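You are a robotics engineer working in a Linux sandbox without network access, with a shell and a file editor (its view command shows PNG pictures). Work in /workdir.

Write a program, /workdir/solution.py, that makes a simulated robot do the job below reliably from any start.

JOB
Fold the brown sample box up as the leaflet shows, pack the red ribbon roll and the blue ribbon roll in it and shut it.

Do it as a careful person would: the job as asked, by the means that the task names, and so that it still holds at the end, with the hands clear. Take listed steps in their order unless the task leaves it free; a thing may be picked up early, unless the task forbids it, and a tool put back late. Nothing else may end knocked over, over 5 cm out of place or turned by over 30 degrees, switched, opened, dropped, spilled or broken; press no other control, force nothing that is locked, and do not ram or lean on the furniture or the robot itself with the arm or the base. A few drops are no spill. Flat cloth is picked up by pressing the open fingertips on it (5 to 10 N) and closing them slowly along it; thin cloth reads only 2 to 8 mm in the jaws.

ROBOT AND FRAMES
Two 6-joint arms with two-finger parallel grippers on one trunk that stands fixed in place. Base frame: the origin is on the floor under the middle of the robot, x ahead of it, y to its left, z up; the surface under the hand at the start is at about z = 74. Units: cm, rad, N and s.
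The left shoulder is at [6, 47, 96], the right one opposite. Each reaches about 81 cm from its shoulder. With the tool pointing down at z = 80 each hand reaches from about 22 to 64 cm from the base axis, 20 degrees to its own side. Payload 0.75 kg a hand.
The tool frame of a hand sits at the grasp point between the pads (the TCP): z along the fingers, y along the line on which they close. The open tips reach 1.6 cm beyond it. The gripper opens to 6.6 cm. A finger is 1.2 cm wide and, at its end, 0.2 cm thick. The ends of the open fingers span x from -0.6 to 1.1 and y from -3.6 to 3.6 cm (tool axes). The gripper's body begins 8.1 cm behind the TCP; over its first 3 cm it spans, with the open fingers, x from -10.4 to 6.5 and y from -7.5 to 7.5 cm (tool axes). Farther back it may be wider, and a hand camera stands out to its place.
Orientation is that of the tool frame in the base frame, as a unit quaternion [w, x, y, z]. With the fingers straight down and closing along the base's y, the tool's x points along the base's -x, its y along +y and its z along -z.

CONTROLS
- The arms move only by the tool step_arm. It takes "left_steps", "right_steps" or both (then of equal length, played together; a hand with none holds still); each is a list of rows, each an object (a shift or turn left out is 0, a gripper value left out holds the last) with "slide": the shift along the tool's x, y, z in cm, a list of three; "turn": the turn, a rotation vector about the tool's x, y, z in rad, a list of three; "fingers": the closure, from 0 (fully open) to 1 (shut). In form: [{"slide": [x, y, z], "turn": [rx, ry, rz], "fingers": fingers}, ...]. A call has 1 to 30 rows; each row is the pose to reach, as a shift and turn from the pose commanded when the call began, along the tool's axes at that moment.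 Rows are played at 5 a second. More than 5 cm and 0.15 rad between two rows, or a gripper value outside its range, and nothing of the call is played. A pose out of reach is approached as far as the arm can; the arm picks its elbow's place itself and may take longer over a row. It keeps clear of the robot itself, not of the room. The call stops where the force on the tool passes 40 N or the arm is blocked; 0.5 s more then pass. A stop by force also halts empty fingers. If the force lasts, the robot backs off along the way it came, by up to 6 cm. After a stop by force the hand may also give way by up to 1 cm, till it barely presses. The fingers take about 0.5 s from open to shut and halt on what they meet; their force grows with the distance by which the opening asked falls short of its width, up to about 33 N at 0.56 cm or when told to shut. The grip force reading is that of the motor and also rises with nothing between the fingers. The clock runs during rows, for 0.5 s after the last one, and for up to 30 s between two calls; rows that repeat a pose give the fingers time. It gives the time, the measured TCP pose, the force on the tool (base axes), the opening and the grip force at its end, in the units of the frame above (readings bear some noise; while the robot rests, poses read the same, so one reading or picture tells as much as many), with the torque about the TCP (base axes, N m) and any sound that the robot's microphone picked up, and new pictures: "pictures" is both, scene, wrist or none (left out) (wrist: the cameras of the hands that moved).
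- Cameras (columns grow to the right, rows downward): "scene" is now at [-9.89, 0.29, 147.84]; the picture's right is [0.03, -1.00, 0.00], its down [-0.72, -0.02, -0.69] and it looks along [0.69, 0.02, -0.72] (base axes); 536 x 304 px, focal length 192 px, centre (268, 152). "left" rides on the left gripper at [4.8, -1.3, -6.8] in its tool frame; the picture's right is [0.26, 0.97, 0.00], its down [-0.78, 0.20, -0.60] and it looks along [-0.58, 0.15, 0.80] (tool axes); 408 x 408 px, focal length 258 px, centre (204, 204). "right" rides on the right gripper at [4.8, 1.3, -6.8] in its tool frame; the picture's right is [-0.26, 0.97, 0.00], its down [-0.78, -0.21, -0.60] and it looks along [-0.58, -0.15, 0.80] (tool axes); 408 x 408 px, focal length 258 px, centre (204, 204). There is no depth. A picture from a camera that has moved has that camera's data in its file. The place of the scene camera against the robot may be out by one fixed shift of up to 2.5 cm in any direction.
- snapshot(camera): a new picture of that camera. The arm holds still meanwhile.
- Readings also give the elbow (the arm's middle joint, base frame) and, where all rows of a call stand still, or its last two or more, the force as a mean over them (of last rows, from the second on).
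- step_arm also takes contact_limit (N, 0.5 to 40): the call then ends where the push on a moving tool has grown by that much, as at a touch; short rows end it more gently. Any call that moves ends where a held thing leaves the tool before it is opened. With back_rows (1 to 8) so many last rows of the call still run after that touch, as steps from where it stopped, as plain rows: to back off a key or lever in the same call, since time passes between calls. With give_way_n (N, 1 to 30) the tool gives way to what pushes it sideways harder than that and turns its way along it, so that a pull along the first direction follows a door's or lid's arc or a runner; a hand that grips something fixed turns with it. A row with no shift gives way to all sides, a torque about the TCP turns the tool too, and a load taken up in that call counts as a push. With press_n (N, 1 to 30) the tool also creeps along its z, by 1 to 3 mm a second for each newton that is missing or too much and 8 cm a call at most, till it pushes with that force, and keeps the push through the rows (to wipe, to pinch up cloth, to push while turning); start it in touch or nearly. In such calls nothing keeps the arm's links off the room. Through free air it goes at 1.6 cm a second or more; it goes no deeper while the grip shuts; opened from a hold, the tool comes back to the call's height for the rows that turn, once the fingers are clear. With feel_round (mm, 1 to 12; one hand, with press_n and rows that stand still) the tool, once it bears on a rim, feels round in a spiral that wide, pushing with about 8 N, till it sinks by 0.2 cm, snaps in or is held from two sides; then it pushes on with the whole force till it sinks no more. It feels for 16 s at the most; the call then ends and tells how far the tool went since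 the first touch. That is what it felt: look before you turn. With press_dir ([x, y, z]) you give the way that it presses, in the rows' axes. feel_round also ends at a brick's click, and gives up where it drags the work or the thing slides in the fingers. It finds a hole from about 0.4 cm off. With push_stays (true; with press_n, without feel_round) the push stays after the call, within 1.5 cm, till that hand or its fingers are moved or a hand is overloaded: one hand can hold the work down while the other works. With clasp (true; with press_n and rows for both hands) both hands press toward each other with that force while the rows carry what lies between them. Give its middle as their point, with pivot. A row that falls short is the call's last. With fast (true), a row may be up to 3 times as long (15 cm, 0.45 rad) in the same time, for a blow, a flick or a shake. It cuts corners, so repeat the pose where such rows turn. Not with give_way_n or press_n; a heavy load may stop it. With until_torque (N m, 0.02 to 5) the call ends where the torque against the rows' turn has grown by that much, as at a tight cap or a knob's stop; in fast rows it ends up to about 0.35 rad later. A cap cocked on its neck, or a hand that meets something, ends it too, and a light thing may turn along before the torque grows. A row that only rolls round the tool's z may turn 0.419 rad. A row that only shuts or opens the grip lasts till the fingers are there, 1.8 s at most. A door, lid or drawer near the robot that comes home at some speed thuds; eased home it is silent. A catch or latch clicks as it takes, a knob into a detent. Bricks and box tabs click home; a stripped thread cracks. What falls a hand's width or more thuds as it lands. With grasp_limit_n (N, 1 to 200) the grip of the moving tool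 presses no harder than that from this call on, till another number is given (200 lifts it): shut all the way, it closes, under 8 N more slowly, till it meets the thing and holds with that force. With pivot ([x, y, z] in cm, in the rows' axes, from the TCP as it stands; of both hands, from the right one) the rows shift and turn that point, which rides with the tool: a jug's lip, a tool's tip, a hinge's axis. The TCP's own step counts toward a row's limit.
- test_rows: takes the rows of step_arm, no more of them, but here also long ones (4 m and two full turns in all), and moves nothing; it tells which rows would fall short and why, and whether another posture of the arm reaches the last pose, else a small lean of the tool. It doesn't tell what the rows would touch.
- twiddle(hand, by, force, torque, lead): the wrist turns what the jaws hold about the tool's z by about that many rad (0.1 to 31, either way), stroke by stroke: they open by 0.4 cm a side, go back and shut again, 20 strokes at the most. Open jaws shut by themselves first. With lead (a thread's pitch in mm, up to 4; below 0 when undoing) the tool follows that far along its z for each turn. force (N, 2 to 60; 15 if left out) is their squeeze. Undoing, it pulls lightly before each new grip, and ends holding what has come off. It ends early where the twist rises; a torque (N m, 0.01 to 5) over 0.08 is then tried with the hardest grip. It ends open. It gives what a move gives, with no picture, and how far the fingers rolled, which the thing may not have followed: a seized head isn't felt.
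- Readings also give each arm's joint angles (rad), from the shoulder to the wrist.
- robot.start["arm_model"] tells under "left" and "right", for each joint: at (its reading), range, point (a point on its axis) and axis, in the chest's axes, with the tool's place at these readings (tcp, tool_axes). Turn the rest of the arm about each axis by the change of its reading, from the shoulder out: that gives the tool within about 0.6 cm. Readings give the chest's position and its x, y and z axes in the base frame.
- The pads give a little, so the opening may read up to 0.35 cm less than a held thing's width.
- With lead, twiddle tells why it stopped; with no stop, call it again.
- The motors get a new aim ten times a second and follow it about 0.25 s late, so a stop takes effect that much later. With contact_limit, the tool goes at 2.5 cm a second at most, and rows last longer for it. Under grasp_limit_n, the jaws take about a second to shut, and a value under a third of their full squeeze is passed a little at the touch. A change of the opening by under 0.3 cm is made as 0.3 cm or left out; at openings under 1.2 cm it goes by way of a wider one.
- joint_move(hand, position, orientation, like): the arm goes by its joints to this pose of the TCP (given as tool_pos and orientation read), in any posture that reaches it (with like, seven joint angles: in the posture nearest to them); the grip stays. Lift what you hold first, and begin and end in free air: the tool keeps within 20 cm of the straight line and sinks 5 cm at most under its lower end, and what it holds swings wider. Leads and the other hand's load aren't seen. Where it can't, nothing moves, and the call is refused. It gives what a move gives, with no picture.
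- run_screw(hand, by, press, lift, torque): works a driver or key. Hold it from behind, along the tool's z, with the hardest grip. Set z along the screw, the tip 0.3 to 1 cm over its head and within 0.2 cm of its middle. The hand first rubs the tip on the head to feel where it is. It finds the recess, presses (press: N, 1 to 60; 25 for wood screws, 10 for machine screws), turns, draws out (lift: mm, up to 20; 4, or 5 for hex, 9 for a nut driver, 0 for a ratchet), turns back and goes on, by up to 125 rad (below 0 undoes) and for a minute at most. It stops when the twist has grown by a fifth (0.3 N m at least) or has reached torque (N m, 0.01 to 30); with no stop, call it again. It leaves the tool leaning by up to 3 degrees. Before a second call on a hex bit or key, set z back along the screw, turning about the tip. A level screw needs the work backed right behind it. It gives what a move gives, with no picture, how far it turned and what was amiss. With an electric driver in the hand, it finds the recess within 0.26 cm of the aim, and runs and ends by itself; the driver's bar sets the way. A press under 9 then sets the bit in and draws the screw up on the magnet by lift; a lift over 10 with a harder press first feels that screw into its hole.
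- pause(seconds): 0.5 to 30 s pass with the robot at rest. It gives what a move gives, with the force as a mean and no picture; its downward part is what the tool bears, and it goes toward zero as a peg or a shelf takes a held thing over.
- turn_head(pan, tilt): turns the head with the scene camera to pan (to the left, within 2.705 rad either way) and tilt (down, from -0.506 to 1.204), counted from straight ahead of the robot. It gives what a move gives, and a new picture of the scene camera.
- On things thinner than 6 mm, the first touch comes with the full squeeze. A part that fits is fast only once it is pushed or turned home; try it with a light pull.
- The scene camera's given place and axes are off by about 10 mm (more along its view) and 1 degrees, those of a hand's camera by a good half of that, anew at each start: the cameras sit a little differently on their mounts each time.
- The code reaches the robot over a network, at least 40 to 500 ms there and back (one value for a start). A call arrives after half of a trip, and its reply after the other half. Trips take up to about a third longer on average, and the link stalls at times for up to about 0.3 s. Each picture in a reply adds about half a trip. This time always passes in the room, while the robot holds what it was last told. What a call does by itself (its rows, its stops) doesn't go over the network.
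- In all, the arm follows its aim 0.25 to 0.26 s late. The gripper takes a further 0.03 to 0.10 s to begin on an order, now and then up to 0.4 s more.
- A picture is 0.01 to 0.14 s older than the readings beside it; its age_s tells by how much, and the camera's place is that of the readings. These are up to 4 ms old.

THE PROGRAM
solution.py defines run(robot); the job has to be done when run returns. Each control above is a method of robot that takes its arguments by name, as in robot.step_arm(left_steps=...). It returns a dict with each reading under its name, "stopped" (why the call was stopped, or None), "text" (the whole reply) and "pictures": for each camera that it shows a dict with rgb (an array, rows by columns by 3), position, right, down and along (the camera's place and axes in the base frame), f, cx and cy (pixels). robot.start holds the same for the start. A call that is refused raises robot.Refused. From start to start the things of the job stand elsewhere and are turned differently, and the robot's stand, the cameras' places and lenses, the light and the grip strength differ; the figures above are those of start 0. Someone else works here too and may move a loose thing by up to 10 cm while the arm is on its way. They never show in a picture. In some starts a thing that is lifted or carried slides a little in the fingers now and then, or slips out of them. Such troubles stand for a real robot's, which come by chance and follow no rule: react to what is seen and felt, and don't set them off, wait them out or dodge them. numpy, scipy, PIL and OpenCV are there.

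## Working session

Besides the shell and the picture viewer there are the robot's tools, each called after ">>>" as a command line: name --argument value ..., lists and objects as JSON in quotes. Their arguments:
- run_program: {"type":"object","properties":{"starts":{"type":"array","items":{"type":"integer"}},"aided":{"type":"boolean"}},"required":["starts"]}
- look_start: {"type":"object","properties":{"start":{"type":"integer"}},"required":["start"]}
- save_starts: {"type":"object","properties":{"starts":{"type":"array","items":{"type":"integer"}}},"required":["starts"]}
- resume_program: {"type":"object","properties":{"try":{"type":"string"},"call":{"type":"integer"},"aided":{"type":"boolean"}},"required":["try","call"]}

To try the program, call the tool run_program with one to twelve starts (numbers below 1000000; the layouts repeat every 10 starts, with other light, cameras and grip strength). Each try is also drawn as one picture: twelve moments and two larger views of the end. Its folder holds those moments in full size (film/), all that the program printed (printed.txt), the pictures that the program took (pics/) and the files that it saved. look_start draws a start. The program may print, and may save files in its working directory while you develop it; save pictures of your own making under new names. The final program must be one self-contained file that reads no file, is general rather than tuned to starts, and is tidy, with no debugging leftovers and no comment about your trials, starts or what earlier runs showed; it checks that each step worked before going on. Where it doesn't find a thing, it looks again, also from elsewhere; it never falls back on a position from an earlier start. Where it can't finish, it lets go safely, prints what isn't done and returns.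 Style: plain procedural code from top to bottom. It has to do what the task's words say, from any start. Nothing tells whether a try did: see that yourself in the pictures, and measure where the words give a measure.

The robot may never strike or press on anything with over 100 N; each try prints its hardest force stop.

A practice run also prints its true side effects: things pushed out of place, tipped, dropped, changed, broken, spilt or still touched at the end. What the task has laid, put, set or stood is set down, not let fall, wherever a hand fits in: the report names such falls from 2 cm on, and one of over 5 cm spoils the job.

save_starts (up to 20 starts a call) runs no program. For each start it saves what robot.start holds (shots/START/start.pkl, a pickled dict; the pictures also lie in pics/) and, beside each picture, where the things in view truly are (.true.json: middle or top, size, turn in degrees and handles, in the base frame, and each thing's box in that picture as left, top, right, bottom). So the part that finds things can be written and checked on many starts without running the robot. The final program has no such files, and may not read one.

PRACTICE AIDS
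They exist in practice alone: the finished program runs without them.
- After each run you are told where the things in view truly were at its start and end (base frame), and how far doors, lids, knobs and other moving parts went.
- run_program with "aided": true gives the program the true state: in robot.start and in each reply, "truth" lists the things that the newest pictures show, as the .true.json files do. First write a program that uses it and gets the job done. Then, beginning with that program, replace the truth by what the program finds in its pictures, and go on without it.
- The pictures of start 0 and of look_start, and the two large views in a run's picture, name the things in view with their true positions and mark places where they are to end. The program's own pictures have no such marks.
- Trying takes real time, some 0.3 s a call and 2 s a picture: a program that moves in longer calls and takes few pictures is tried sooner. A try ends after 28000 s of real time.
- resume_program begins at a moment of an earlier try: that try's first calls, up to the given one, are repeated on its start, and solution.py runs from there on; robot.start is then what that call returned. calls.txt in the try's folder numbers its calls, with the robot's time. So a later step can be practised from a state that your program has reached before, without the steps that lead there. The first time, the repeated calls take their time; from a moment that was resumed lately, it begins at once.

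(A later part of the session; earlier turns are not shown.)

```bash
cd /workdir && cat see.py
```

```text
# ---------------------------------------------------------------- matching the box to pictures
# The box's state is one vector: x, y, turn, then the angle of each crease. The cameras' errors are
# another: turn and shift of the scene camera, then turn, shift and joint offsets for each hand.

HINGES = list(PANELS)[1:]
CAMERAS = {'scene': slice(0, 6), 'left': slice(6, 18), 'right': slice(18, 30)}
ERROR_SPREAD = np.array([.02] * 3 + [2.] * 3 + ([.01] * 3 + [.4] * 3 + [.015] * 3 + [.03, .03, .05]) * 2)
WARM = .22          # log of red over blue, halfway from the table to the card


def make_rim():
    """Points along all edges of the panels: the panel's number, the point, and the ways along and out."""
    rim = []
    for k, (name, panel) in enumerate(PANELS.items()):
        for a, b in zip(panel.outline, np.roll(panel.outline, -1, 0)):
            n = int(np.linalg.norm(b - a) / .9) or 1
            for point in np.linspace(a, b, 2 * n + 1)[1::2]:
                tab = name == 'inner wall' and point[1] < -18.4 and 2.5 < abs(point[0]) < 5.9
                rim.append((k, point - (0, .28 * tab, 0), unit(b - a), np.cross(unit(b - a), UP)))
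    return [np.array(column) for column in zip(*rim)]


RIM_PANEL, RIM_POINT, RIM_ALONG, RIM_OUT = make_rim()
CORNERS = np.array([np.pad(p.outline, ((0, 7 - len(p.outline)), (0, 0)), 'edge') for p in PANELS.values()])
SPANS = np.roll(CORNERS, -1, 1) - CORNERS
FENCES = np.dstack([-SPANS[..., 1], SPANS[..., 0], np.cross(CORNERS, SPANS)[..., 2]])


def box_state():
    return np.r_[S.place, [S.angles[name] for name in HINGES]]


def stacked_frames(state):
    R, p = zip(*panel_frames(state[:3], dict(zip(HINGES, state[3:]))).values())
    return np.array(R), np.array(p)


def eye(view, errors=None):
    """A camera's axes and place, corrected."""
    e = (S.errors if errors is None else errors)[CAMERAS[view.camera]]
    if view.camera == 'scene':
        return view.R @ rot(e[:3]), view.p + e[3:]
    tcp, R = chain(view.camera, view.q + e[6:])[:2]
    return R @ view.R @ rot(e[:3]), tcp + R @ (view.p + e[3:6])


def pixels(view, seen):
    """Where points given in the camera's axes show."""
    return view.centre + view.f * seen[..., :2] / np.maximum(seen[..., 2:], 1)


def project(view, points):
    return pixels(view, (points - view.eye[1]) @ view.eye[0])


def ground(view, uv, height=0.):
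    """The points at this height over the table that show at these pixels."""
    ray = np.insert((uv - view.centre) / view.f, 2, 1, -1) @ view.eye[0].T
    return view.eye[1] + ray * (TABLE + height - view.eye[1][2]) / np.minimum(ray[..., 2:], -.01)


def sample(image, uv):
    uv = uv.astype(np.float32)
    return cv2.remap(image, uv[..., 0], uv[..., 1], cv2.INTER_LINEAR)


def robot_mask(view, shape):
    mask = np.zeros(shape, np.uint8)
    for h in HANDS:
        q = joints(h) + S.arm[h].offset
        points = chain(h, q)[2]
        upper = np.c_[np.linspace(points[2], points[1], 9), np.full(9, 4.)]
        fore = np.c_[np.linspace(points[2], points[3], 9), np.full(9, 3.5)]
        balls = np.vstack([arm_balls(h, q, gap(h)), upper, fore])
        seen = (balls[:, :3] - view.eye[1]) @ view.eye[0]
        for uv, depth, radius in zip(pixels(view, seen), seen[:, 2], balls[:, 3]):
            if depth > radius + 1.5:
                cv2.circle(mask, (int(uv[0]), int(uv[1])), int(view.f * radius / depth), 1, -1)
    return mask > 0


def digest(camera, shot):
    """A picture with the table made grey: where it shows card, where surely none, and its edges."""
    view = SimpleNamespace(camera=camera, f=shot['f'], centre=vec(shot['cx'], shot['cy']) - .5,
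                           R=np.array([shot['right'], shot['down'], shot['along']]).T, p=vec(*shot['position']))
    if camera != 'scene':
        view.q = joints(camera)
        tcp, R = chain(camera, view.q)[:2]
        view.R, view.p = R.T @ view.R, R.T @ (view.p - tcp)
    view.eye = eye(view)
    rgb = cv2.GaussianBlur(shot['rgb'].astype(np.float32), (0, 0), .6) + 4
    grid = np.dstack(np.mgrid[:rgb.shape[0], :rgb.shape[1]][::-1])
    view.hidden = hidden = robot_mask(view, rgb.shape[:2]) | (ground(view, grid, DECK[1] - TABLE)[..., 0] < DECK[0] + 1)
    spots = ground(view, grid)
    grey = rgb[~hidden & (np.hypot(spots[..., 0] - 45, spots[..., 1] / 2) < 24) & (rgb[..., 1] > 85)
               & (rgb[..., 0] < 1.43 * rgb[..., 2])]
    if len(grey) > 500:
        S.white[camera] = np.median(grey, 0)
    view.rgb = rgb = rgb / S.white[camera]
    view.warm = np.log(rgb[..., 0] / rgb[..., 2])
    yellow = np.log(rgb[..., 1] / rgb[..., 2]) - .57 * view.warm
    card = (view.warm > WARM) & (np.abs(yellow) < .06 + .15 * view.warm) & (rgb[..., 0] > .27)
    clear = (np.abs(view.warm) <= WARM) & (rgb[..., 1] > .5)
    view.card = (card * 1. - clear).astype(np.float32) * ~hidden
    view.stray = cv2.dilate(((rgb[..., 0] < .2) | hidden).astype(np.float32), np.ones((5, 5)))
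    shade = np.log(rgb[..., 1])
    gx, gy = (cv2.Sobel(shade, -1, *d, scale=.125) for d in ((1, 0), (0, 1)))
    view.edges = cv2.GaussianBlur(np.dstack([gx * gx, 2 * gx * gy, gy * gy]), (0, 0), .8)
    view.scale = view.f / np.linalg.norm(view.eye[1] - vec(42, 0, TABLE))
    return view


def picture(camera):
    return digest(camera, call('snapshot', camera=camera)['pictures'][camera])


def silhouette(view, frames):
    R, p = frames
    mask = np.zeros(view.card.shape, np.uint8)
    for corners in project(view, CORNERS @ R.transpose(0, 2, 1) + p[:, None]):
        cv2.fillConvexPoly(mask, (16 * corners).astype(np.int32), 1, shift=4)
    return mask


def nearest_hits(rays, R, p):
    """The panel that each ray meets first and at what multiple of the ray; all in the camera's axes."""
    local, origin = rays @ R, -np.einsum('ki,kij->kj', p, R)
    t = (CARD / 2 - origin[:, 2:]) / (local[..., 2] + 1e-9)
    hits = origin[:, None] + t[..., None] * local
    hits[..., 2] = 1
    t[(t < 0) | ((FENCES @ hits.transpose(0, 2, 1)).min(1) < -1e-6)] = np.inf
    return t.argmin(0), t.min(0)


def visible_edges(view, frames):
    """The edge points that should show: against the table, or against card that faces another way."""
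    R, p = view.eye[0].T @ frames[0], (frames[1] - view.eye[1]) @ view.eye[0]
    own = R[RIM_PANEL]
    point, along, out = (np.einsum('nij,nj->ni', own, v) for v in (RIM_POINT, RIM_ALONG, RIM_OUT))
    point += p[RIM_PANEL]
    far = np.linalg.norm(point, axis=1)
    across = np.cross(point, along)
    length = np.linalg.norm(across, axis=1) + 1e-9
    across *= (np.sign((across * out).sum(1)) / length)[:, None]
    face = np.sign((across * own[..., 2]).sum(1)) * CARD / 2
    panel, t = nearest_hits(np.vstack([point + .5 * across, point - .02 * across]), R, p)
    beyond, (depth, before) = panel[:len(point)], (t.reshape(2, -1) - 1) * far
    normal = across[:, :2] / (np.linalg.norm(across[:, :2], axis=1, keepdims=True) + 1e-9)
    outer = np.isinf(depth)
    inner = ~outer & (depth > -.8) & (np.abs((R[beyond, :, 2] * own[..., 2]).sum(1)) < .87)
    shown = (outer | inner) & (before > -.5) & (point[:, 2] > 5)
    face *= outer
    uv = pixels(view, point + face[:, None] * own[..., 2])
    return SimpleNamespace(panel=RIM_PANEL[shown], point=(RIM_POINT + face[:, None] * UP)[shown], uv=uv[shown],
                           normal=normal[shown], outer=outer[shown], length=(length / far)[shown])


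def edge_strength(view, uv, normal):
    x, y = normal[..., 0], normal[..., 1]
    energy = (sample(view.edges, uv) * np.stack([x * x, x * y, y * y], -1)).sum(-1)
    return np.sqrt(np.maximum(energy, 0))


def agreement(views, state):
    """How well a state fits the pictures, in square cm of card."""
    frames, total = stacked_frames(state), 0
    for view in views:
        total += cv2.sumElems(view.card * silhouette(view, frames))[0] / view.scale ** 2
        edges = visible_edges(view, frames)
        if len(edges.uv):
            strength = np.minimum(edge_strength(view, edges.uv[None], edges.normal[None])[0] / .06, 1) - .45
            seen = (sample(view.stray, edges.uv[None])[0] < .5) * np.abs(sample(view.card, edges.uv[None])[0])
            total += (strength * seen * edges.length)[~edges.outer].sum()
    return total


def align(view, state):
    """The shift in the picture at which the box's outline fits best, and how well."""
    mask = silhouette(view, stacked_frames(state))
    x, y, w, h = cv2.boundingRect(mask)
    if w * h == 0:
        return 0, np.zeros(2)
    reach = 50
    field = np.pad(view.card, reach)[y:y + h + 2 * reach, x:x + w + 2 * reach]
    fits = cv2.matchTemplate(field, mask[y:y + h, x:x + w].astype(np.float32), cv2.TM_CCORR)
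    _, best, _, where = cv2.minMaxLoc(fits)
    return best, vec(*where) - reach


def measure_edges(view, frames, reach, shift):
    """For each edge point, the nearest such edge in the picture."""
    edges = visible_edges(view, frames)
    if not len(edges.uv):
        return edges
    steps = np.arange(-reach - 2.5, reach + 2.6, .5)
    uv = edges.uv[:, None] + shift + edges.normal[:, None] * steps[:, None]
    warm, card = sample(view.warm, uv) - WARM, sample(view.card, uv)
    strength = edge_strength(view, uv, edges.normal[:, None])
    before, here, after = strength[:, 4:-6], strength[:, 5:-5], strength[:, 6:-4]
    crossing = (warm[:, 5:-5] > 0) & (warm[:, 6:-4] <= 0) & (card[:, 2:-8] > .5) & (card[:, 10:] < -.5)
    peak = ((here > before) & (here >= after) & (here > np.maximum(.03, .6 * here.max(1, keepdims=True)))
            & (sample(view.stray, uv)[:, 5:-5] < .5) & (card[:, :-10] + card[:, 10:] > .5))
    outer = edges.outer[:, None]
    part = np.where(outer, warm[:, 5:-5] / (warm[:, 5:-5] - warm[:, 6:-4] + 1e-9),
                    (before - after) / 2 / (before - 2 * here + after - 1e-9))
    offsets = np.where(np.where(outer, crossing, peak), steps[5:-5] + .5 * part, np.inf)
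    offset = offsets[np.arange(len(offsets)), np.abs(offsets).argmin(1)]
    found = np.isfinite(offset)
    edges.uv = edges.uv + shift + edges.normal * np.where(found, offset, 0)[:, None]
    return SimpleNamespace(**{key: value[found] for key, value in vars(edges).items()})


def improve(residuals, z):
    """One Gauss-Newton step, and the weight that the data give the result."""
    now = residuals(z)
    slopes = np.array([residuals(z + step) - now for step in 1e-4 * np.eye(len(z))]).T / 1e-4
    return z - np.linalg.lstsq(slopes, now, rcond=None)[0], slopes.T @ slopes


def refine(views, state, spread, reaches, calibrating=False, shifts=None):
    """Least squares on the edges. Returns the state and the median miss in pixels."""
    free, first, old = spread > 0, state, S.errors
    count, z = free.sum(), np.zeros(free.sum() + calibrating * len(old))

    def unpack(z):
        state = first.copy()
        state[free] += z[:count] * spread[free]
        return state, old + z[count:] * ERROR_SPREAD if calibrating else old

    def misses(z):
        state, errors = unpack(z)
        R, p = stacked_frames(state)
        for view, edges in found:
            axes, place = eye(view, errors) if calibrating else view.eye
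            points = np.einsum('nij,nj->ni', R[edges.panel], edges.point) + p[edges.panel]
            yield ((pixels(view, (points - place) @ axes) - edges.uv) * edges.normal).sum(1)

    def residuals(z):
        return np.concatenate([z[:count], S.known @ z[count:] if calibrating else [], weights * np.concatenate(list(misses(z)))])

    for reach in reaches:
        state, S.errors = unpack(z)
        found = []
        for k, view in enumerate(views):
            view.eye = eye(view)
            found.append((view, measure_edges(view, stacked_frames(state), max(2, round(reach * view.scale)),
                                              shifts[k] if shifts else 0)))
        shifts = None
        trust = np.concatenate([np.where(e.outer, 1, .5) * e.length / (.6 + .15 * v.scale) for v, e in found])
        width = np.concatenate([np.full(len(e.uv), .3 + reach * v.scale / 4) for v, e in found])
        for _ in range(3):
            miss = np.concatenate(list(misses(z)))
            weights = trust / np.sqrt(1 + (miss / (width + np.median(np.abs(miss)))) ** 2)
            z, weight = improve(residuals, z)
    state, S.errors = unpack(z)
    for view in views:
        view.eye = eye(view)
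    covariance = np.linalg.inv(weight)
    if calibrating:
        S.known = np.linalg.cholesky(np.linalg.inv(covariance[count:, count:])).T
    return state, np.median(np.abs(miss))


def search(view, state, turns):
    """The best place for the box, far and wide, in one picture."""
    best, choice = -np.inf, state
    for turn in turns:
        trial = state.copy()
        trial[2] += np.radians(turn)
        for _ in range(3):
            score, shift = align(view, trial)
            middle = vec(*trial[:2], TABLE)
            trial[:2] = ground(view, project(view, middle) + shift)[:2]
        if score > best:
            best, choice = score, trial
    return choice
```

```bash
cd /workdir && cat look.py
```

```text
# ---------------------------------------------------------------- looking

GAZE = unit(vec(-.13, 0, 1))            # the part of a hand's picture that its fingers leave clear
LOOKOUT = {'left': vec(33, 31, 97), 'right': vec(33, -36, 99)}
TILT = .88                              # of the head
PLACE_SPREAD = vec(1, 1, .1)


def travel(h, tip, R):
    """A move through free air, by way of a higher place if the work or the other hand is in between."""
    other = OTHER[h]
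    obstacles = np.vstack([work_balls(), arm_balls(other, joints(other) + S.arm[other].offset, gap(other))])
    start, first, last = tips(h), joints(h) + S.arm[h].offset, solve(h, tip, R)
    if last is None:
        raise Upset

    def clearance(qs):
        path = np.vstack([np.linspace(a, b, 9)[1:] for a, b in zip(qs, qs[1:])])[:-1]
        return min(min(ball_gap(b, obstacles), (b[:, 2] - b[:, 3]).min() - TABLE, room_gap(b))
                   for b in (arm_balls(h, q, gap(h)) for q in path))

    routes = [[]]
    for rise in (5, 10, 16):
        for back in (0, 8):
            shift = vec(0, -back * MIRROR[h], rise)
            routes += [[(start[0] + shift, start[1])], [(tip + shift, R)], [(start[0] + shift, start[1]), (tip + shift, R)]]
    best, choice = -np.inf, []
    for route in routes:
        qs = [solve(h, *pose) for pose in route]
        if all(ease(h, q) > 0 for q in qs):
            room = clearance([first, *qs, last])
            if room > best + .3:
                best, choice = room, route
            if best > 2.5:
                break
    for pose in choice + [(tip, R)]:
        goto(h, *pose)


def gazing(target, tip, right):
    """The hand's orientation that shows the target from this place."""
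    return frame(target - tip, right) @ frame(GAZE, vec(0, 1, 0)).T


def park(h):
    """Out of the way, with open fingers and the box in view."""
    tip = LOOKOUT[h]
    R = gazing(at(0, 3 + 4 * MIRROR[h], 2), tip, vec(MIRROR[h], 0, 0))
    if np.linalg.norm(tips(h)[0] - tip) > 3 or np.linalg.norm(rotvec(tips(h)[1].T @ R)) > .15:
        travel(h, tip, R)
    if gap(h) < FULL_GAP - .3:
        nudge(h, gaps=FULL_GAP, hold=1)


def calibration_poses(h, count):
    """Views of the blank in postures as unlike each other as can be."""
    obstacles, poses, postures = work_balls(), [], []
    for target in (at(0, -9), at(0, 6), at(0, 23)):
        for side in (-50, 0, 50):
            for lean, R in leanings(h, target, (0, 20, 40, 55), side=side):
                for distance in (16, 24):
                    pose = target - distance * R @ GAZE, R
                    if pose[0][0] > DECK[0] + 6 and pose[0][2] > TABLE + 11 and comfort(h, [pose], FULL_GAP, obstacles) > 2.5:
                        poses.append(pose)
                        postures.append(solve(h, *pose) * (2, 2, 2, 1, 1.5, .7))
                        break
    postures = np.array(postures)
    chosen = [np.linalg.norm(postures - postures.mean(0), axis=1).argmin()]
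    while len(chosen) < count:
        chosen.append(np.linalg.norm(postures[:, None] - postures[chosen], axis=2).min(1).argmax())
    return [poses[k] for k in sorted(chosen, key=lambda k: postures[k][5])]


def accept(state):
    S.place, S.angles = state[:3].copy(), dict(zip(HINGES, state[3:]))


def block_of(centre):
    """Points on the two rims of a roll that lies there."""
    ring = [ROLL_WIDTH / 2 * vec(np.cos(a), np.sin(a), 0) for a in np.arange(0, 6.28, .2)]
    return np.array([vec(*centre, TABLE + z) + p for z in (0, ROLL_HEIGHT) for p in ring])


def hull_middle(points):
    m = cv2.moments(cv2.convexHull(points.astype(np.float32)))
    return vec(m['m10'], m['m01']) / (m['m00'] + 1e-9), m['m00']


def find_roll(view, colour):
    """Where the picture shows that roll, and its size there against that of a roll lying flat."""
    red, green, blue = np.log(view.rgb).transpose(2, 0, 1)
    tint = red - np.maximum(green, blue) - (green - blue).clip(0) if colour == 'red' else blue - np.maximum(red, green)
    mask = (tint > (.27 if colour == 'red' else .14)) & (view.rgb.max(2) > .2)
    count, labels = cv2.connectedComponents(cv2.morphologyEx(mask.astype(np.uint8), cv2.MORPH_CLOSE, np.ones((3, 3))))
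    best = None
    for k in np.flatnonzero(np.bincount(labels.ravel())[1:] > 15) + 1:
        blob = np.argwhere(labels == k)[:, None, ::-1] + [(-.4, 0), (.4, 0), (0, -.4), (0, .4)]
        middle, area = hull_middle(blob.reshape(-1, 2))
        centre = seen = ground(view, middle, ROLL_HEIGHT / 2)[:2]
        for _ in range(2):
            model, model_area = hull_middle(project(view, block_of(centre)))
            centre = centre + seen - ground(view, model, ROLL_HEIGHT / 2)[:2]
        size = area / (model_area + 1e-9)
        if 18 < centre[0] < 80 and abs(centre[1]) < 65 and .3 < size < 1.6:
            if best is None or abs(size - 1) < abs(best[1] - 1):
                best = centre, size
    return best


def chart_table(views):
    """Map how far each spot is from the table's edge, and from things that are no part of the job."""
    x, y = np.mgrid[:CHART[0], :CHART[1]]
    spots = np.dstack([x, y - CHART[1] // 2, np.full(CHART, TABLE)])
    top, drop, busy = np.zeros((3, *CHART), np.uint8)

    def disc(size):
        return cv2.getStructuringElement(cv2.MORPH_ELLIPSE, (size, size))

    for view in views:
        view.eye = eye(view)
        uv, job = project(view, spots), silhouette(view, stacked_frames(box_state()))
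        for centre in S.rolls.values():
            cv2.fillConvexPoly(job, cv2.convexHull(project(view, block_of(centre)).astype(np.int32)), 1)
        seen = sample(1 - cv2.dilate(view.hidden.astype(np.float32), disc(7)), uv) > .9
        light = sample(view.rgb[..., 1], uv)
        top |= seen & (light > .5)
        drop |= seen & (light < .4)
        marked = sample(view.edges[..., 0] + view.edges[..., 2], uv) > .06 ** 2
        busy[seen] = (marked & (sample(cv2.dilate(job, disc(9)), uv) == 0))[seen]
    parts = cv2.connectedComponents(cv2.morphologyEx(top, cv2.MORPH_OPEN, disc(5)))[1]
    table = np.zeros(CHART, np.uint8)
    cv2.fillConvexPoly(table, cv2.convexHull(cv2.findNonZero(np.uint8(parts == mapped(parts, at(0, 0))))), 1)
    S.footing = cv2.distanceTransform(table, cv2.DIST_L2, 5) - cv2.distanceTransform(1 - table, cv2.DIST_L2, 5)
    count, parts, sizes, _ = cv2.connectedComponentsWithStats(
        cv2.morphologyEx(busy & (S.footing > 4), cv2.MORPH_CLOSE, disc(5)))
    free = np.ones(CHART, np.uint8)
    for k in np.flatnonzero(sizes[1:, cv2.CC_STAT_AREA] > 40) + 1:
        cv2.fillConvexPoly(free, cv2.convexHull(cv2.findNonZero(np.uint8(parts == k))), 0)
    S.elbow_room = cv2.distanceTransform(free, cv2.DIST_L2, 5)


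def fits(views, state):
    """Whether the pictures show card, and hardly any table, within the box's outline."""
    card = empty = 0
    for view in views:
        inside = view.card[silhouette(view, stacked_frames(state)) > 0]
        card, empty = card + (inside > 0).sum() / view.scale ** 2, empty + (inside < 0).sum() / view.scale ** 2
    return card > 90 * len(views) and empty < .13 * card


def box_moved():
    view, state = picture('scene'), box_state()
    best, shift = align(view, state)
    here = (view.card * silhouette(view, stacked_frames(state))).sum()
    return np.linalg.norm(shift) > .9 * view.scale and best - here > 20 * view.scale ** 2


def track(views, expected):
    """Fit the box to the pictures, starting from where it was and what should have happened to it."""
    before = box_state()
    hoped = np.r_[S.place, [expected.get(name, S.angles[name]) for name in HINGES]]
    loose = [k for k, name in enumerate(HINGES, 3) if name in S.loose]
    toll = np.where(before == hoped, .12, .04)[3:]

    def merit(state):
        return agreement(views, state) - toll @ np.minimum(np.abs(state - before), np.abs(state - hoped) + 2)[3:]

    def placed(state):
        return refine(views, state, np.r_[PLACE_SPREAD, 0 * state[3:]], (.9, .5))[0]

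    def scan(state, keys, step):
        trials = [state]
        for k in keys:
            low = -40 if 'ear' in HINGES[k - 3] else -8 * (state[k] > 8)
            angles = np.arange(low, 126, step)
            if len(keys) > 1:
                angles = angles[angles < max(before[k], hoped[k]) + 35]
            trials = [np.r_[trial[:k], angle, trial[k + 1:]] for trial in trials for angle in angles]
        return max([state] + trials, key=merit)

    seeds = [hoped, before] + [search(views[0], seed, range(-12, 13, 4)) for seed in (hoped, before)]
    state = max((placed(seed) for seed in seeds), key=merit)
    for k in loose:
        parent = PANELS[HINGES[k - 3]].parent
        if hoped[k] != before[k] and parent in expected:
            state = scan(state, (HINGES.index(parent) + 3, k), 9)
    for _ in range(2):
        first = state
        for k in loose:
            state = scan(state, (k,), 6)
        spread = np.r_[PLACE_SPREAD, [6. * (k in loose) for k in range(3, len(state))]]
        state = refine(views, state, spread, (.7, .45, .3))[0]
        if np.abs(state - first)[3:].max() < 10:
            break
    return state


def gather():
    """Pictures from the head, and from each hand that is free to withdraw."""
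    free = [h for h in HANDS if h not in S.busy]
    for h in sorted(free, key=lambda h: -np.linalg.norm(tips(h)[0] - LOOKOUT[h])):
        park(h)
    call('pause', seconds=.5)
    return [picture(camera) for camera in ('scene', *free)]


def note_rolls(views):
    for colour in COLOURS:
        found = [f for f in (find_roll(view, colour) for view in views) if f]
        S.rolls.pop(colour, None)
        if found:
            S.rolls[colour] = min(found, key=lambda f: abs(f[1] - 1))[0]


def glances():
    """Pictures from the head turned this way and that; it ends turned as before."""
    for pan, tilt in ((.6, TILT), (-.6, TILT), (0, TILT - .3), (0, TILT + .25)):
        view = digest('scene', call('turn_head', pan=pan, tilt=tilt)['pictures']['scene'])
        call('turn_head', pan=0, tilt=TILT)
        yield view


def look():
    """Bring up to date where the box and the rolls are, and how far each crease is folded."""
    expected, S.expected, elsewhere = S.expected, {}, glances()
    S.loose |= set(expected)
    for attempt in range(5):
        try:
            views = gather()
        except Upset:
            withdraw()
            continue
        state = track(views, expected)
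        if fits(views, state):
            accept(state)
            note_rolls(views)
            return
        withdraw()
        S.place = search(next(elsewhere) if attempt else views[0], box_state(), range(0, 360, 10))[:3]
    raise GiveUp('the box is not to be seen')


def seek_roll(colour):
    elsewhere = glances()
    while colour not in S.rolls:
        view = next(elsewhere, None)
        if view is None:
            raise GiveUp('the %s roll is not to be seen' % colour)
        found = find_roll(view, colour)
        if found:
            S.rolls[colour] = found[0]


def calibrate():
    """Find the errors of the cameras and the joints from many views of the flat blank. False if it moved meanwhile."""
    views, known = [], (S.errors, S.known)
    for h in HANDS:
        for pose in calibration_poses(h, 7):
            travel(h, *pose)
            call('pause', seconds=.5)
            views.append(picture(h))
        park(h)
        if box_moved():
            return False
    views += gather()
    state = box_state()
    shifts = [align(view, state)[1] for view in views]
    state, miss = refine(views, state, np.r_[3 * PLACE_SPREAD, 0 * state[3:]], (1.5, 1.2, .8, .5, .4), True, shifts)
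    if miss > .6:
        S.errors, S.known = known
        return False
    for h in HANDS:
        S.arm[h].offset = S.errors[CAMERAS[h]][6:]
        take_stock(h)
    accept(state)
    return True


def survey():
    """Find the blank, the rolls, the table's edges and the leaflet, and calibrate."""
    first = digest('scene', call('turn_head', pan=0, tilt=TILT)['pictures']['scene'])
    accept(search(first, box_state(), range(0, 360, 10)))
    elsewhere = glances()
    for _ in range(4):
        views = gather()
        state = search(views[0], box_state(), range(0, 360, 10))
        state = refine(views[:1], state, np.r_[2 * PLACE_SPREAD, 0 * state[3:]], (2, 1, .5))[0]
        if not fits(views[:1], state):
            accept(search(next(elsewhere), state, range(0, 360, 10)))
            continue
        accept(state)
        note_rolls(views[:1])
        chart_table([first, views[0]])
        if calibrate():
            views = gather()
            note_rolls(views)
            chart_table([first, views[0]])
            return
    raise GiveUp('the flat box is not to be seen')
```

```bash
cd /workdir && cat steps.py front.py
```

```text
# ---------------------------------------------------------------- placing the work within reach

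EASY = .8           # a plan with this margin needs no better place


def arrive(h, tip, R):
    """Go to where a piece of work begins, and make sure that the box is still there."""
    if OTHER[h] not in S.busy:
        park(OTHER[h])
    travel(h, tip, R)
    if not S.busy and box_moved():
        raise Upset


def approach(h, tip, R, opening, stop=1.):
    """From above down to just over that pose."""
    arrive(h, tip + 9 * UP, R)
    follow(h, [(tip + stop * UP, R)], 1.5, gaps=opening)


def leanings(h, point, leans, turns=(0, 90, 180, 270), side=0):
    """Orientations that point down, and by these angles away from the shoulder."""
    away = about(UP, side) @ unit((point - S.arm[h].shoulder) * (1, 1, 0))
    for lean in leans:
        for turn in turns:
            yield lean, about(np.cross(away, UP), lean) @ frame(-UP, about(UP, turn) @ away)


def best_of(choices):
    return max(choices, key=lambda c: c.score, default=SimpleNamespace(score=-9, ease=-9))


def feasible(plan):
    if plan.score < 0:
        raise Upset
    return plan


def haul(h, shift, press):
    """Drag the pinned card along."""
    goal = tips(h)[0] + shift
    for _ in range(4):
        left = (goal - tips(h)[0]) * (1, 1, 0)
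        far = np.linalg.norm(left)
        if far < .8:
            break
        slide(h, left * (1 + .5 / far), press, int(far / .9) + 2, hold=1)


def drag(shift):
    obstacles, choices = work_balls(), []
    for h in HANDS:
        for y in (0, -3, 3):
            point = at(0, y, CARD)
            for lean, R in leanings(h, point, (0, 15, 30)):
                score = min(comfort(h, [(point, R)], 0, obstacles), 1.5,
                            comfort(h, [(point + shift, R)], 0, obstacles + (*shift, 0)))
                choices.append(SimpleNamespace(score=score - lean / 60 - abs(y) / 60, h=h, pose=(point, R)))
    plan = feasible(best_of(choices))
    approach(plan.h, *plan.pose, 0)
    bear_down(plan.h, 8)
    before = tips(plan.h)[0]
    haul(plan.h, shift, 8)
    S.place[:2] += (tips(plan.h)[0] - before)[:2]
    lift(plan.h, 9)


def footprint(place):
    """Points all round the box, if it stood there."""
    R, p = stacked_frames(np.r_[place, box_state()[3:]])
    return np.einsum('nij,nj->ni', R[RIM_PANEL], RIM_POINT) + p[RIM_PANEL]


def places_between(start, goal, count=5):
    turn = (goal[2] - start[2] + np.pi) % (2 * np.pi) - np.pi
    return np.linspace(start, (goal[0], goal[1], start[2] + turn), count)


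def room_at(place, rolls):
    """The box's least margin there to the table's edge, the leaflet and these rolls."""
    rim = footprint(place)
    margins = [mapped(S.footing, rim[RIM_PANEL == 0]).min() - 1, mapped(S.elbow_room, rim).min() - 2.5]
    return min(margins + [np.linalg.norm(rim[:, :2] - roll, axis=1).min() - 4.5 for roll in rolls])


def has_room(start, goal, rolls):
    least = min(room_at(start, rolls), 0)
    return all(room_at(place, rolls) >= least for place in places_between(start, goal)[1:])


def arrange(planner, *arguments):
    """A plan for the next piece of work; the box is dragged first if it lies awkwardly."""
    plan = planner(*arguments)
    if plan.score >= EASY:
        return plan
    place, best, shift = S.place.copy(), plan.score + .25, None
    grid = [vec(x, y, 0) for x in np.arange(-12, 13, 3) for y in np.arange(-12, 13, 3)]
    for step in sorted(grid, key=np.linalg.norm)[1:]:
        far = np.linalg.norm(step)
        if shift is not None and best > EASY - far / 20:
            break
        if has_room(place, place + step, S.rolls.values()):
            S.place = place + step
            score = planner(*arguments).score - far / 40
            if score > best:
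                best, shift = score, step
    S.place = place
    if shift is not None:
        drag(shift)
        look()
        plan = planner(*arguments)
    return feasible(plan)


def work_place():
    """Where both arms work best, with the lid to the robot's right, as far as the table allows."""
    places = [vec(x, y, np.radians(turn)) for x in (38, 40, 42, 44) for y in range(-16, 5, 2) for turn in (180, 170, 160)]
    return min(places, key=lambda p: abs(p[0] - 40) / 4 + abs(p[1]) / 6 + 5 * (np.pi - p[2]) + 3 * max(1 - room_at(p, []), 0))


def plan_carry(goal):
    """Take a standing side between the fingers and slide the box along by it."""
    obstacles, choices = work_balls(), []
    places = places_between(S.place, goal, 4)
    for side in (side for side in SIDES if S.angles[SIDES[side] + ' side'] > 60):
        for h in HANDS:
            for y in (-3, 3):
                for lean in (-30, -15, 0, 15, 30):
                    for flip in (1, -1):
                        tip, R = vec(7.9 * side, y, 2.3), about((1, 0, 0), lean) @ frame(-UP, vec(flip, 0, 0))
                        poses = [(vec(p[0], p[1], TABLE) + rz(p[2]) @ tip, rz(p[2]) @ R) for p in places]
                        score = min(comfort(h, poses[:1], 4, obstacles), comfort(h, poses, 4, obstacles[-1:]), 1.5)
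                        choices.append(SimpleNamespace(score=score - (lean / 60) ** 2, h=h, poses=poses, goal=goal))
    return best_of(choices)


def carry(goal):
    for part in places_between(S.place, goal, 4)[:0:-1]:
        plan = plan_carry(part)
        if plan.score > .4:
            break
    h = feasible(plan).h
    approach(h, *plan.poses[0], 4, stop=0)
    nudge(h, gaps=0, hold=4, grasp_limit_n=20)
    follow(h, plan.poses[1:], .8, 3, hold=1)
    nudge(h, gaps=3, hold=2)
    S.place = plan.goal.copy()
    follow(h, [(plan.poses[-1][0] + 9 * UP, plan.poses[-1][1])], 1.5)


# ---------------------------------------------------------------- raising a panel with one hand
# One fingertip pins the card inside the crease, the other takes the panel's edge, and the hand
# rolls about the first. Card springs back by a good third, so it takes several strokes.

PIN = 23            # N
SQUEEZE = 17        # N
ROLL = 36           # degrees


def astride(pin, R, out, axis, roll, opening):
    """The hand's pose with one fingertip on the pin point."""
    turn = about(axis, roll)
    return pin + turn @ out * opening / 2, turn @ R


def plan_stroke(name):
    crease, out, axis = crease_of(name)
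    width, angle = PANELS[name].width, S.angles[name]
    if name == 'inner wall':
        crease, out, axis = crease_of('wall top')
        width, angle = width + .6, angle + S.angles['wall top']
    flat = angle < 7
    reach = width * np.cos(np.radians(angle)) + CARD / 2 * np.sin(np.radians(angle))
    room = .55 if flat else .7
    inside = min(FULL_GAP - room - reach, 1.5 if flat else width + .7)
    span = min(FULL_GAP, inside + max(reach, .5) + room)
    footing = mapped(S.footing, crease + (span - inside) * out)[0] / 2
    obstacles, choices = work_balls([name]), []
    for h in HANDS:
        for lean in range(-30, 31, 10):
            for along in (0,) if name == 'inner wall' else (-2, 0, 2):
                for flip in (1, -1):
                    R = about(out, lean) @ frame(-UP, flip * out)
                    pin = crease + along * axis - inside * out + CARD / 2 * UP
                    poses = [astride(pin, R, out, axis, *state) for state in ((-5, span), (ROLL / 2, span - 1), (ROLL + 2, 3))]
                    shoved = [(tip - drift * out, turned) for (tip, turned), drift in zip(poses, (-.5, 2, 3))]
                    score = min(comfort(h, poses, 4, obstacles), comfort(h, shoved, 4, obstacles[-1:]), footing, 1.5)
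                    choices.append(SimpleNamespace(score=score - (lean / 40) ** 2 - abs(along) / 20, h=h, R=R, pin=pin))
    plan = best_of(choices)
    vars(plan).update(out=out, axis=axis, width=width, flat=flat, inside=inside, span=span)
    return plan


def finger(plan, side, pose):
    """The outer (+1) or the inner (-1) fingertip."""
    return pose[0] + side * pose[1] @ plan.R.T @ plan.out * gap(plan.h) / 2


def rolled(plan, pose):
    return np.degrees(np.arcsin((pose[1] @ plan.R.T @ plan.out)[2] / np.cross(plan.axis, plan.out)[2]))


def trace(plan, path, press, hold=0, **options):
    """Keep the pinning fingertip still through these rolls and openings."""
    aim = S.arm[plan.h].pose
    pin, lead = finger(plan, -1, aim), rolled(plan, aim) - rolled(plan, tips(plan.h))
    poses = [astride(pin, plan.R, plan.out, plan.axis, roll + lead, opening) for roll, opening in path]
    nudge(plan.h, poses, press, [opening for _, opening in path], hold, **options)


def stroke(name):
    plan = arrange(plan_stroke, name)
    h, out, axis, arm = plan.h, plan.out, plan.axis, S.arm[plan.h]
    approach(h, *astride(plan.pin, plan.R, out, axis, -5 if plan.flat else 1, plan.span), plan.span)
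    S.expected = {name: np.interp(S.angles[name], (0, 20, 29), (18, 30, 73))}
    bear_down(h, PIN)
    if plan.flat:
        first = S.now[h + '_moment'] @ axis
        for _ in range(10):
            nudge(h, swing(h, finger(plan, 1, arm.pose), axis, .6, 1), PIN, hold=1)
            if S.now[h + '_moment'] @ axis < first - .04 * PIN:
                break
    landed = finger(plan, -1, tips(h))
    slide(h, -(.4 if plan.flat else 1.4) * out, PIN, gaps=.62 * plan.inside, hold=3, grasp_limit_n=SQUEEZE)
    start = finger(plan, -1, tips(h))
    for _ in range(7):
        slide(h, -.8 * out, PIN, 3, hold=1)
        if (start - finger(plan, -1, tips(h))) @ out > .3:
            break
    for _ in range(5):
        step = min(13, ROLL - rolled(plan, tips(h)))
        if step < 2 or plan.flat and gap(h) < plan.width - 1.5:
            break
        nudge(h, drifting(swing(h, finger(plan, -1, arm.pose), axis, step, 1.5 if plan.flat else 2.5), -.045 * step * out), PIN)
    nudge(h, press=PIN, hold=10)
    slide(h, 1.5 * out, 7, hold=1)
    trace(plan, np.linspace((rolled(plan, tips(h)), gap(h)), (3, plan.span), 17)[1:], 7)
    haul(h, out * ((landed - finger(plan, -1, tips(h))) @ out), 7)
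    lift(h, 9)


def bend(name, furthest):
    """Bend a standing panel on to that angle: first the outer pad takes its edge, then the fingertip its face."""
    plan = arrange(plan_stroke, name)
    h, first = plan.h, min(S.angles[name], furthest - 10)
    approach(h, *astride(plan.pin, plan.R, plan.out, plan.axis, 1, plan.span), plan.span)
    ears = {ear: -10. for ear in HINGES if PANELS[ear].parent == name and abs(S.angles[ear]) < 30}
    S.expected = {name: max(.64 * (furthest - 12), 84), **ears}
    bear_down(h, 15)
    inside = plan.inside + (plan.pin - finger(plan, -1, tips(h))) @ plan.out
    path, radius = [], inside * np.sin(np.radians(ROLL))
    for angle in np.linspace(first, furthest, int((furthest - first) / 4) + 2):
        a, t = np.radians((angle, np.interp(angle, (first, 90 + ROLL), (2, ROLL))))
        if angle < 90 + ROLL:
            opening = inside * np.cos(t) + plan.width * np.cos(a - t) + CARD / 2
        else:
            across = inside + radius * np.cos(a) + CARD / 2 * np.sin(a)
            rise = radius * np.sin(a) - CARD / 2 * (1 + np.cos(a))
            t, opening = np.arctan2(rise, across), np.hypot(rise, across)
        path.append((np.degrees(t), min(opening - .15, plan.span)))
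    trace(plan, path, PIN, 8, grasp_limit_n=25)
    trace(plan, path[::-2] + [(2, plan.span)], 8)
    lift(h, 9)


# ---------------------------------------------------------------- work with one hand holding the floor down

FRONT = 'front wall', 'wall top', 'inner wall'
ENDS = {1: 'back', -1: 'front'}


def finger_points(sides):
    """The edges of the fingers on these sides (+1, -1) of the tool's y, from the middle of the pad's end."""
    return np.array([(x, y * (.21 + .43 * d), -d) for d in np.arange(0, 6.1, .5)
                     for x in (-.49 - .36 * d, .49 + .22 * d) for y in (0, *sides)])


def girth(R, normal, along, extent, sides=(1, -1)):
    """How far the fingers stand out from their tip towards a panel that reaches so far along them."""
    points = finger_points(sides) @ R.T
    return (points[points @ along <= extent] @ normal).max()


def spot(name, angles, x, y, z=CARD / 2):
    """A point of a panel, given on the flat blank, and the panel's axes, with these creases changed."""
    R, p = panel_frames(S.place, {**S.angles, **dict(angles)})[name]
    return p + R @ vec(x, y, z), R


def plan_hold(h, end):
    """Shut fingers on the floor, leaning away from the end of the box that is worked on."""
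    obstacles, choices = work_balls(), []
    for point in (at(x, -4.5 * end, CARD) for x in (-.5, .5)):
        for side in (-40, 0, 40):
            for lean, R in leanings(h, point, (20, 32, 44), side=side):
                score = min(comfort(h, [(point, R)], 0, obstacles), 1.5)
                if score > 0:
                    balls = arm_balls(h, solve(h, point, R), 0)
                    into = ((balls[:, :3] - at(0, 0)) @ way(0, end) + balls[:, 3]).max()
                    choices.append(SimpleNamespace(score=score - max(into + 3, 0) / 12 - lean / 400, ease=score,
                                                   h=h, pose=(point, R), balls=balls))
    return best_of(choices)


def plan_end(end):
    """The hold that leaves the other hand most room for all that is to be done at that end."""
    choices = []
    for h in HANDS:
        hold = plan_hold(h, end)
        hold.score, jobs = hold.ease, [(plan_ear, side, end) for side in SIDES if S.angles[ear_name(side, end)] < 60]
        for planner, *arguments in jobs + [(plan_break,), (plan_front,)] * (end < 0):
            if hold.score > -1:
                hold.score = min(hold.score, planner(hold, *arguments).score)
        choices.append(hold)
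    return best_of(choices)


def held(planner, *arguments):
    """Have one hand hold the floor down as this planner has it, unless it does so already."""
    if S.hold is None or S.hold.kind != (planner, arguments):
        if S.hold:
            let_up()
            look()
        hold = arrange(planner, *arguments)
        approach(hold.h, *hold.pose, 0)
        bear_down(hold.h, PIN)
        nudge(hold.h, press=PIN, hold=2, push_stays=True)
        hold.kind, S.hold, S.busy = (planner, arguments), hold, {hold.h}
        look()
        if S.hold is None:
            raise Upset
    return S.hold


def let_up():
    if S.hold:
        h, S.hold = S.hold.h, None
        home = unit((S.arm[h].shoulder - tips(h)[0]) * (1, 1, 0))
        slide(h, -.05 * (PIN - 6) * home, 6, 3, hold=1)
        lift(h, 9)
        S.busy = set()


def push_along(plan, back):
    """Come down at the first pose, go through the others, ease off to one of them and rise."""
    h = feasible(plan).h
    approach(h, *plan.poses[0], plan.gaps[0], stop=0)
    for k in range(1, len(plan.poses)):
        if strive(h, *plan.poses[k], plan.gaps[k], 3 if k == len(plan.poses) - 1 else 1, 2) > 1.8:
            break
    for k in range(k - 1, back - 1 if k > back else -1, -1):
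        follow(h, [plan.poses[k]], .8, gaps=plan.gaps[k])
    follow(h, [(plan.poses[k][0] + 9 * UP, plan.poses[k][1])], 1.5)


# ---------------------------------------------------------------- the ears

def ear_name(side, end):
    return '%s %s ear' % (SIDES[side], ENDS[end])


def plan_ear(hold, side, end):
    """One pad pushes the ear round, low down: pushed high up, the side would tip in and ground it."""
    name = ear_name(side, end)
    h, obstacles, choices = OTHER[hold.h], work_balls(), []
    angles = np.linspace(S.angles[name], 156, 9)
    spots = [spot(name, {name: angle}, 8.9 * side, 12.2 * end) for angle in angles]
    for lean in (15, 25, 35):
        for first, last in ((14, -22), (14, -8), (6, -22), (6, -8), (0, -15)):
            for flip in (1, -1):
                poses, gaps, high = [], [], 0
                for k, (point, panel) in enumerate(spots):
                    tilt = np.interp(angles[k], (30, 130), (first, last))
                    R = about(way(-end, 0), lean) @ about(way(0, side), tilt) @ frame(-UP, way(side * flip, 0))
                    normal, along = panel[:, 2], side * panel[:, 0]
                    off = girth(R, normal, along, 3.5, [flip])
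                    high = max(high, (off - girth(R, normal, along, .8, [flip])) * (1 if angles[k] < 60 else .4))
                    opening = np.interp(angles[k], (75, 115), (3, 0))
                    finger = point - normal * (off + CARD / 2 + 1.2 * (k == 0))
                    finger[2] = max(finger[2], TABLE + 1.1)
                    poses.append((finger - flip * R[:, 1] * opening / 2, R))
                    gaps.append(opening)
                score = min(comfort(h, poses[::2], 2, obstacles, hold.balls), 1.5) - high - lean / 400
                choices.append(SimpleNamespace(score=score, h=h, poses=poses, gaps=gaps, back=np.abs(angles - 72).argmin()))
    return best_of(choices)


def fold_ear(side, end):
    plan = plan_ear(held(plan_end, end), side, end)
    S.expected = {ear_name(side, end): 82}
    push_along(plan, plan.back)


# ---------------------------------------------------------------- the front wall

# Front wall, wall top and inner wall as they go over, with the hand's lean and opening.
ROLL_OVER = [(80, 0, 52, -45, 6), (90, 5, 60, -42, 6.5), (90, 15, 80, -36, 6.5), (90, 35, 90, -28, 5.6),
             (90, 55, 95, -18, 4), (90, 70, 98, -8, 2.2), (90, 85, 95, 0, 1.2)]


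def plan_break(hold):
    """Take the inner wall by its faces and lift the front wall by it."""
    h, obstacles, choices = OTHER[hold.h], work_balls(FRONT), []
    first = S.angles['front wall']
    states = [(first, 0, max(40 - first, S.angles['inner wall'])), (max(first, 20), 0, 36), (max(first, 42), 0, 22),
              (65, 0, 10), (86, 0, -4), (48, 0, 38)]
    spots = [spot('inner wall', zip(FRONT, state), 0, -16.3) for state in states]
    for tilt in range(-20, 31, 10):
        for flip in (1, -1):
            poses = [(point, about(way(0, 1), tilt) @ frame(R[:, 1], flip * R[:, 2])) for point, R in spots]
            score = min(comfort(h, poses, 3, obstacles, hold.balls), 1.5) - (tilt / 60) ** 2
            choices.append(SimpleNamespace(score=score, h=h, poses=poses))
    return best_of(choices)


def raise_front():
    plan = feasible(plan_break(held(plan_end, -1)))
    h, (tip, R) = plan.h, plan.poses[0]
    arrive(h, tip - 8 * R[:, 2] + 2 * UP, R)
    S.expected = {'front wall': 42, 'inner wall': 24}
    follow(h, [(tip - 4 * R[:, 2], R), (tip, R)], 1.2, gaps=4.5)
    nudge(h, gaps=0, hold=4, grasp_limit_n=200)
    for pose in plan.poses[1:-1]:
        strive(h, *pose, 0, 2, 2.5)
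    tip, R = plan.poses[-1]
    follow(h, [(tip, R)], 1)
    nudge(h, gaps=4, hold=2)
    follow(h, [(tip - 4 * R[:, 2], R), (tip - 8 * R[:, 2] + 2 * UP, R)], 1.5)


def plan_seat(h, other):
    """Shut fingers laid across the top of the front wall from inside the box."""
    obstacles, choices = work_balls(FRONT), []
    for x in (-4, -2.5, 2.5, 4):
        for swing_by in (-30, -15, 0, 15, 30):
            for lean in (62, 67):
                for turn in (0, 180):
                    R = about(UP, swing_by) @ about(way(-1, 0), lean) @ frame(-UP, about(UP, turn) @ way(0, 1))
                    under = finger_points((1, -1)) @ R.T
                    under = under[np.abs(under @ way(0, 1) - 1.5) < .5]
                    tip = at(x, -7.6, 5.6) - 1.5 * way(0, 1) - under[:, 2].min() * UP
                    score = min(comfort(h, [(tip, R), (tip + 4 * UP, R)], 0, obstacles, other), 1.5)
                    choices.append(SimpleNamespace(score=score - abs(swing_by) / 100 - abs(lean - 67) / 30, h=h, pose=(tip, R)))
    return best_of(choices)


def plan_front(hold):
    """One finger pushes the inner wall up, over and down; the other comes down outside the front wall."""
    h, now = OTHER[hold.h], vec(*(S.angles[name] for name in FRONT), -45, 0)
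    path = [np.r_[np.maximum(state[:3], np.minimum(now[:3], (0, 55, 70))), state[3:]] for state in ROLL_OVER]
    path = [now, now, (now + path[0]) / 2] + path
    points = [spot('inner wall', zip(FRONT, state), 0, -16.4 if k < 3 else -16.9, -2.5 if k == 0 else -.2)[0]
              for k, state in enumerate(path)]
    obstacles, choices = work_balls(FRONT), []
    inward, axis = way(0, 1), way(-1, 0)
    for flip in (1, -1):
        rolls, seats = [], []
        for tilt in range(-20, 31, 10):
            R = about(inward, tilt) @ frame(-UP, flip * inward)
            poses = [astride(point, R, -inward, axis, *state[3:]) for point, state in zip(points, path)]
            score = min(comfort(h, poses, 2, obstacles, hold.balls), 1.5) - (tilt / 90) ** 2
            rolls.append(SimpleNamespace(score=score, h=h, poses=poses, gaps=[state[4] for state in path]))
        for x, tilt in ((3, 28), (3, 18), (-3, -12), (-3, -22)):
            pose = at(x, -7.75, 2.3), about(inward, tilt) @ frame(-UP, flip * inward)
            score = comfort(h, [pose], 1.5, obstacles)
            if score > 0:
                seat = plan_seat(hold.h, arm_balls(h, solve(h, *pose), 1.5))
                seat.score, seat.clasp = min(score, seat.score), pose
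                seats.append(seat)
        plan = best_of(rolls)
        plan.seat = best_of(seats)
        plan.score = min(plan.score, plan.seat.score)
        choices.append(plan)
    return best_of(choices)


def press_ridge(h, tip, R):
    strive(h, tip + .9 * UP, R, 0, 2, 1.5)
    for force in (5, 12, 19, 26, 26):
        slide(h, (tip - tips(h)[0]) * (1.3, 1.3, 0) + .25 * way(0, 1) * (force > 5), force, 3, hold=2 + 3 * (force == 5))


def ease_off(h):
    slide(h, -.5 * way(0, 1), 5, 3, hold=2)
    lift(h, 1.2)


def roll_over():
    """Roll the inner wall over. Its top is creased with the jaws loose, then the tabs are pressed into their slots."""
    plan = feasible(plan_front(held(plan_end, -1)))
    jaws, h, (tip, R), clasp = plan.h, plan.seat.h, plan.seat.pose, plan.seat.clasp
    approach(jaws, *plan.poses[0], 0, stop=0)
    S.expected, S.clicks = dict(zip(FRONT, (90, 88, 92))), 0
    for pose, opening in zip(plan.poses[1:], plan.gaps[1:]):
        strive(jaws, *pose, opening, 2, 2, grasp_limit_n=200)
    follow(jaws, [clasp], 1, 4, 1.7)
    strive(jaws, *clasp, 1.7, 3, 2)
    let_up()
    goto(h, tip + 6 * UP, R)
    press_ridge(h, tip, R)
    for _ in range(3):
        ease_off(h)
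        nudge(jaws, gaps=0, hold=4, grasp_limit_n=200)
        nudge(jaws, gaps=0, hold=3, grasp_limit_n=5)
        ridge = tip + way(0, 1) * ((tips(jaws)[0] - at(0, -7.8)) @ way(0, 1))
        press_ridge(h, ridge, R)
        if S.clicks >= 2:
            break
    nudge(jaws, gaps=3, hold=2)
    slide(h, (ridge - tips(h)[0]) * (1.3, 1.3, 0) + .25 * way(0, 1), 26, 3, hold=6)
    ease_off(h)
    follow(h, [(ridge + 7 * UP, R)])
    follow(jaws, [(clasp[0] - 9 * clasp[1][:, 2], clasp[1])], 1.5)
```

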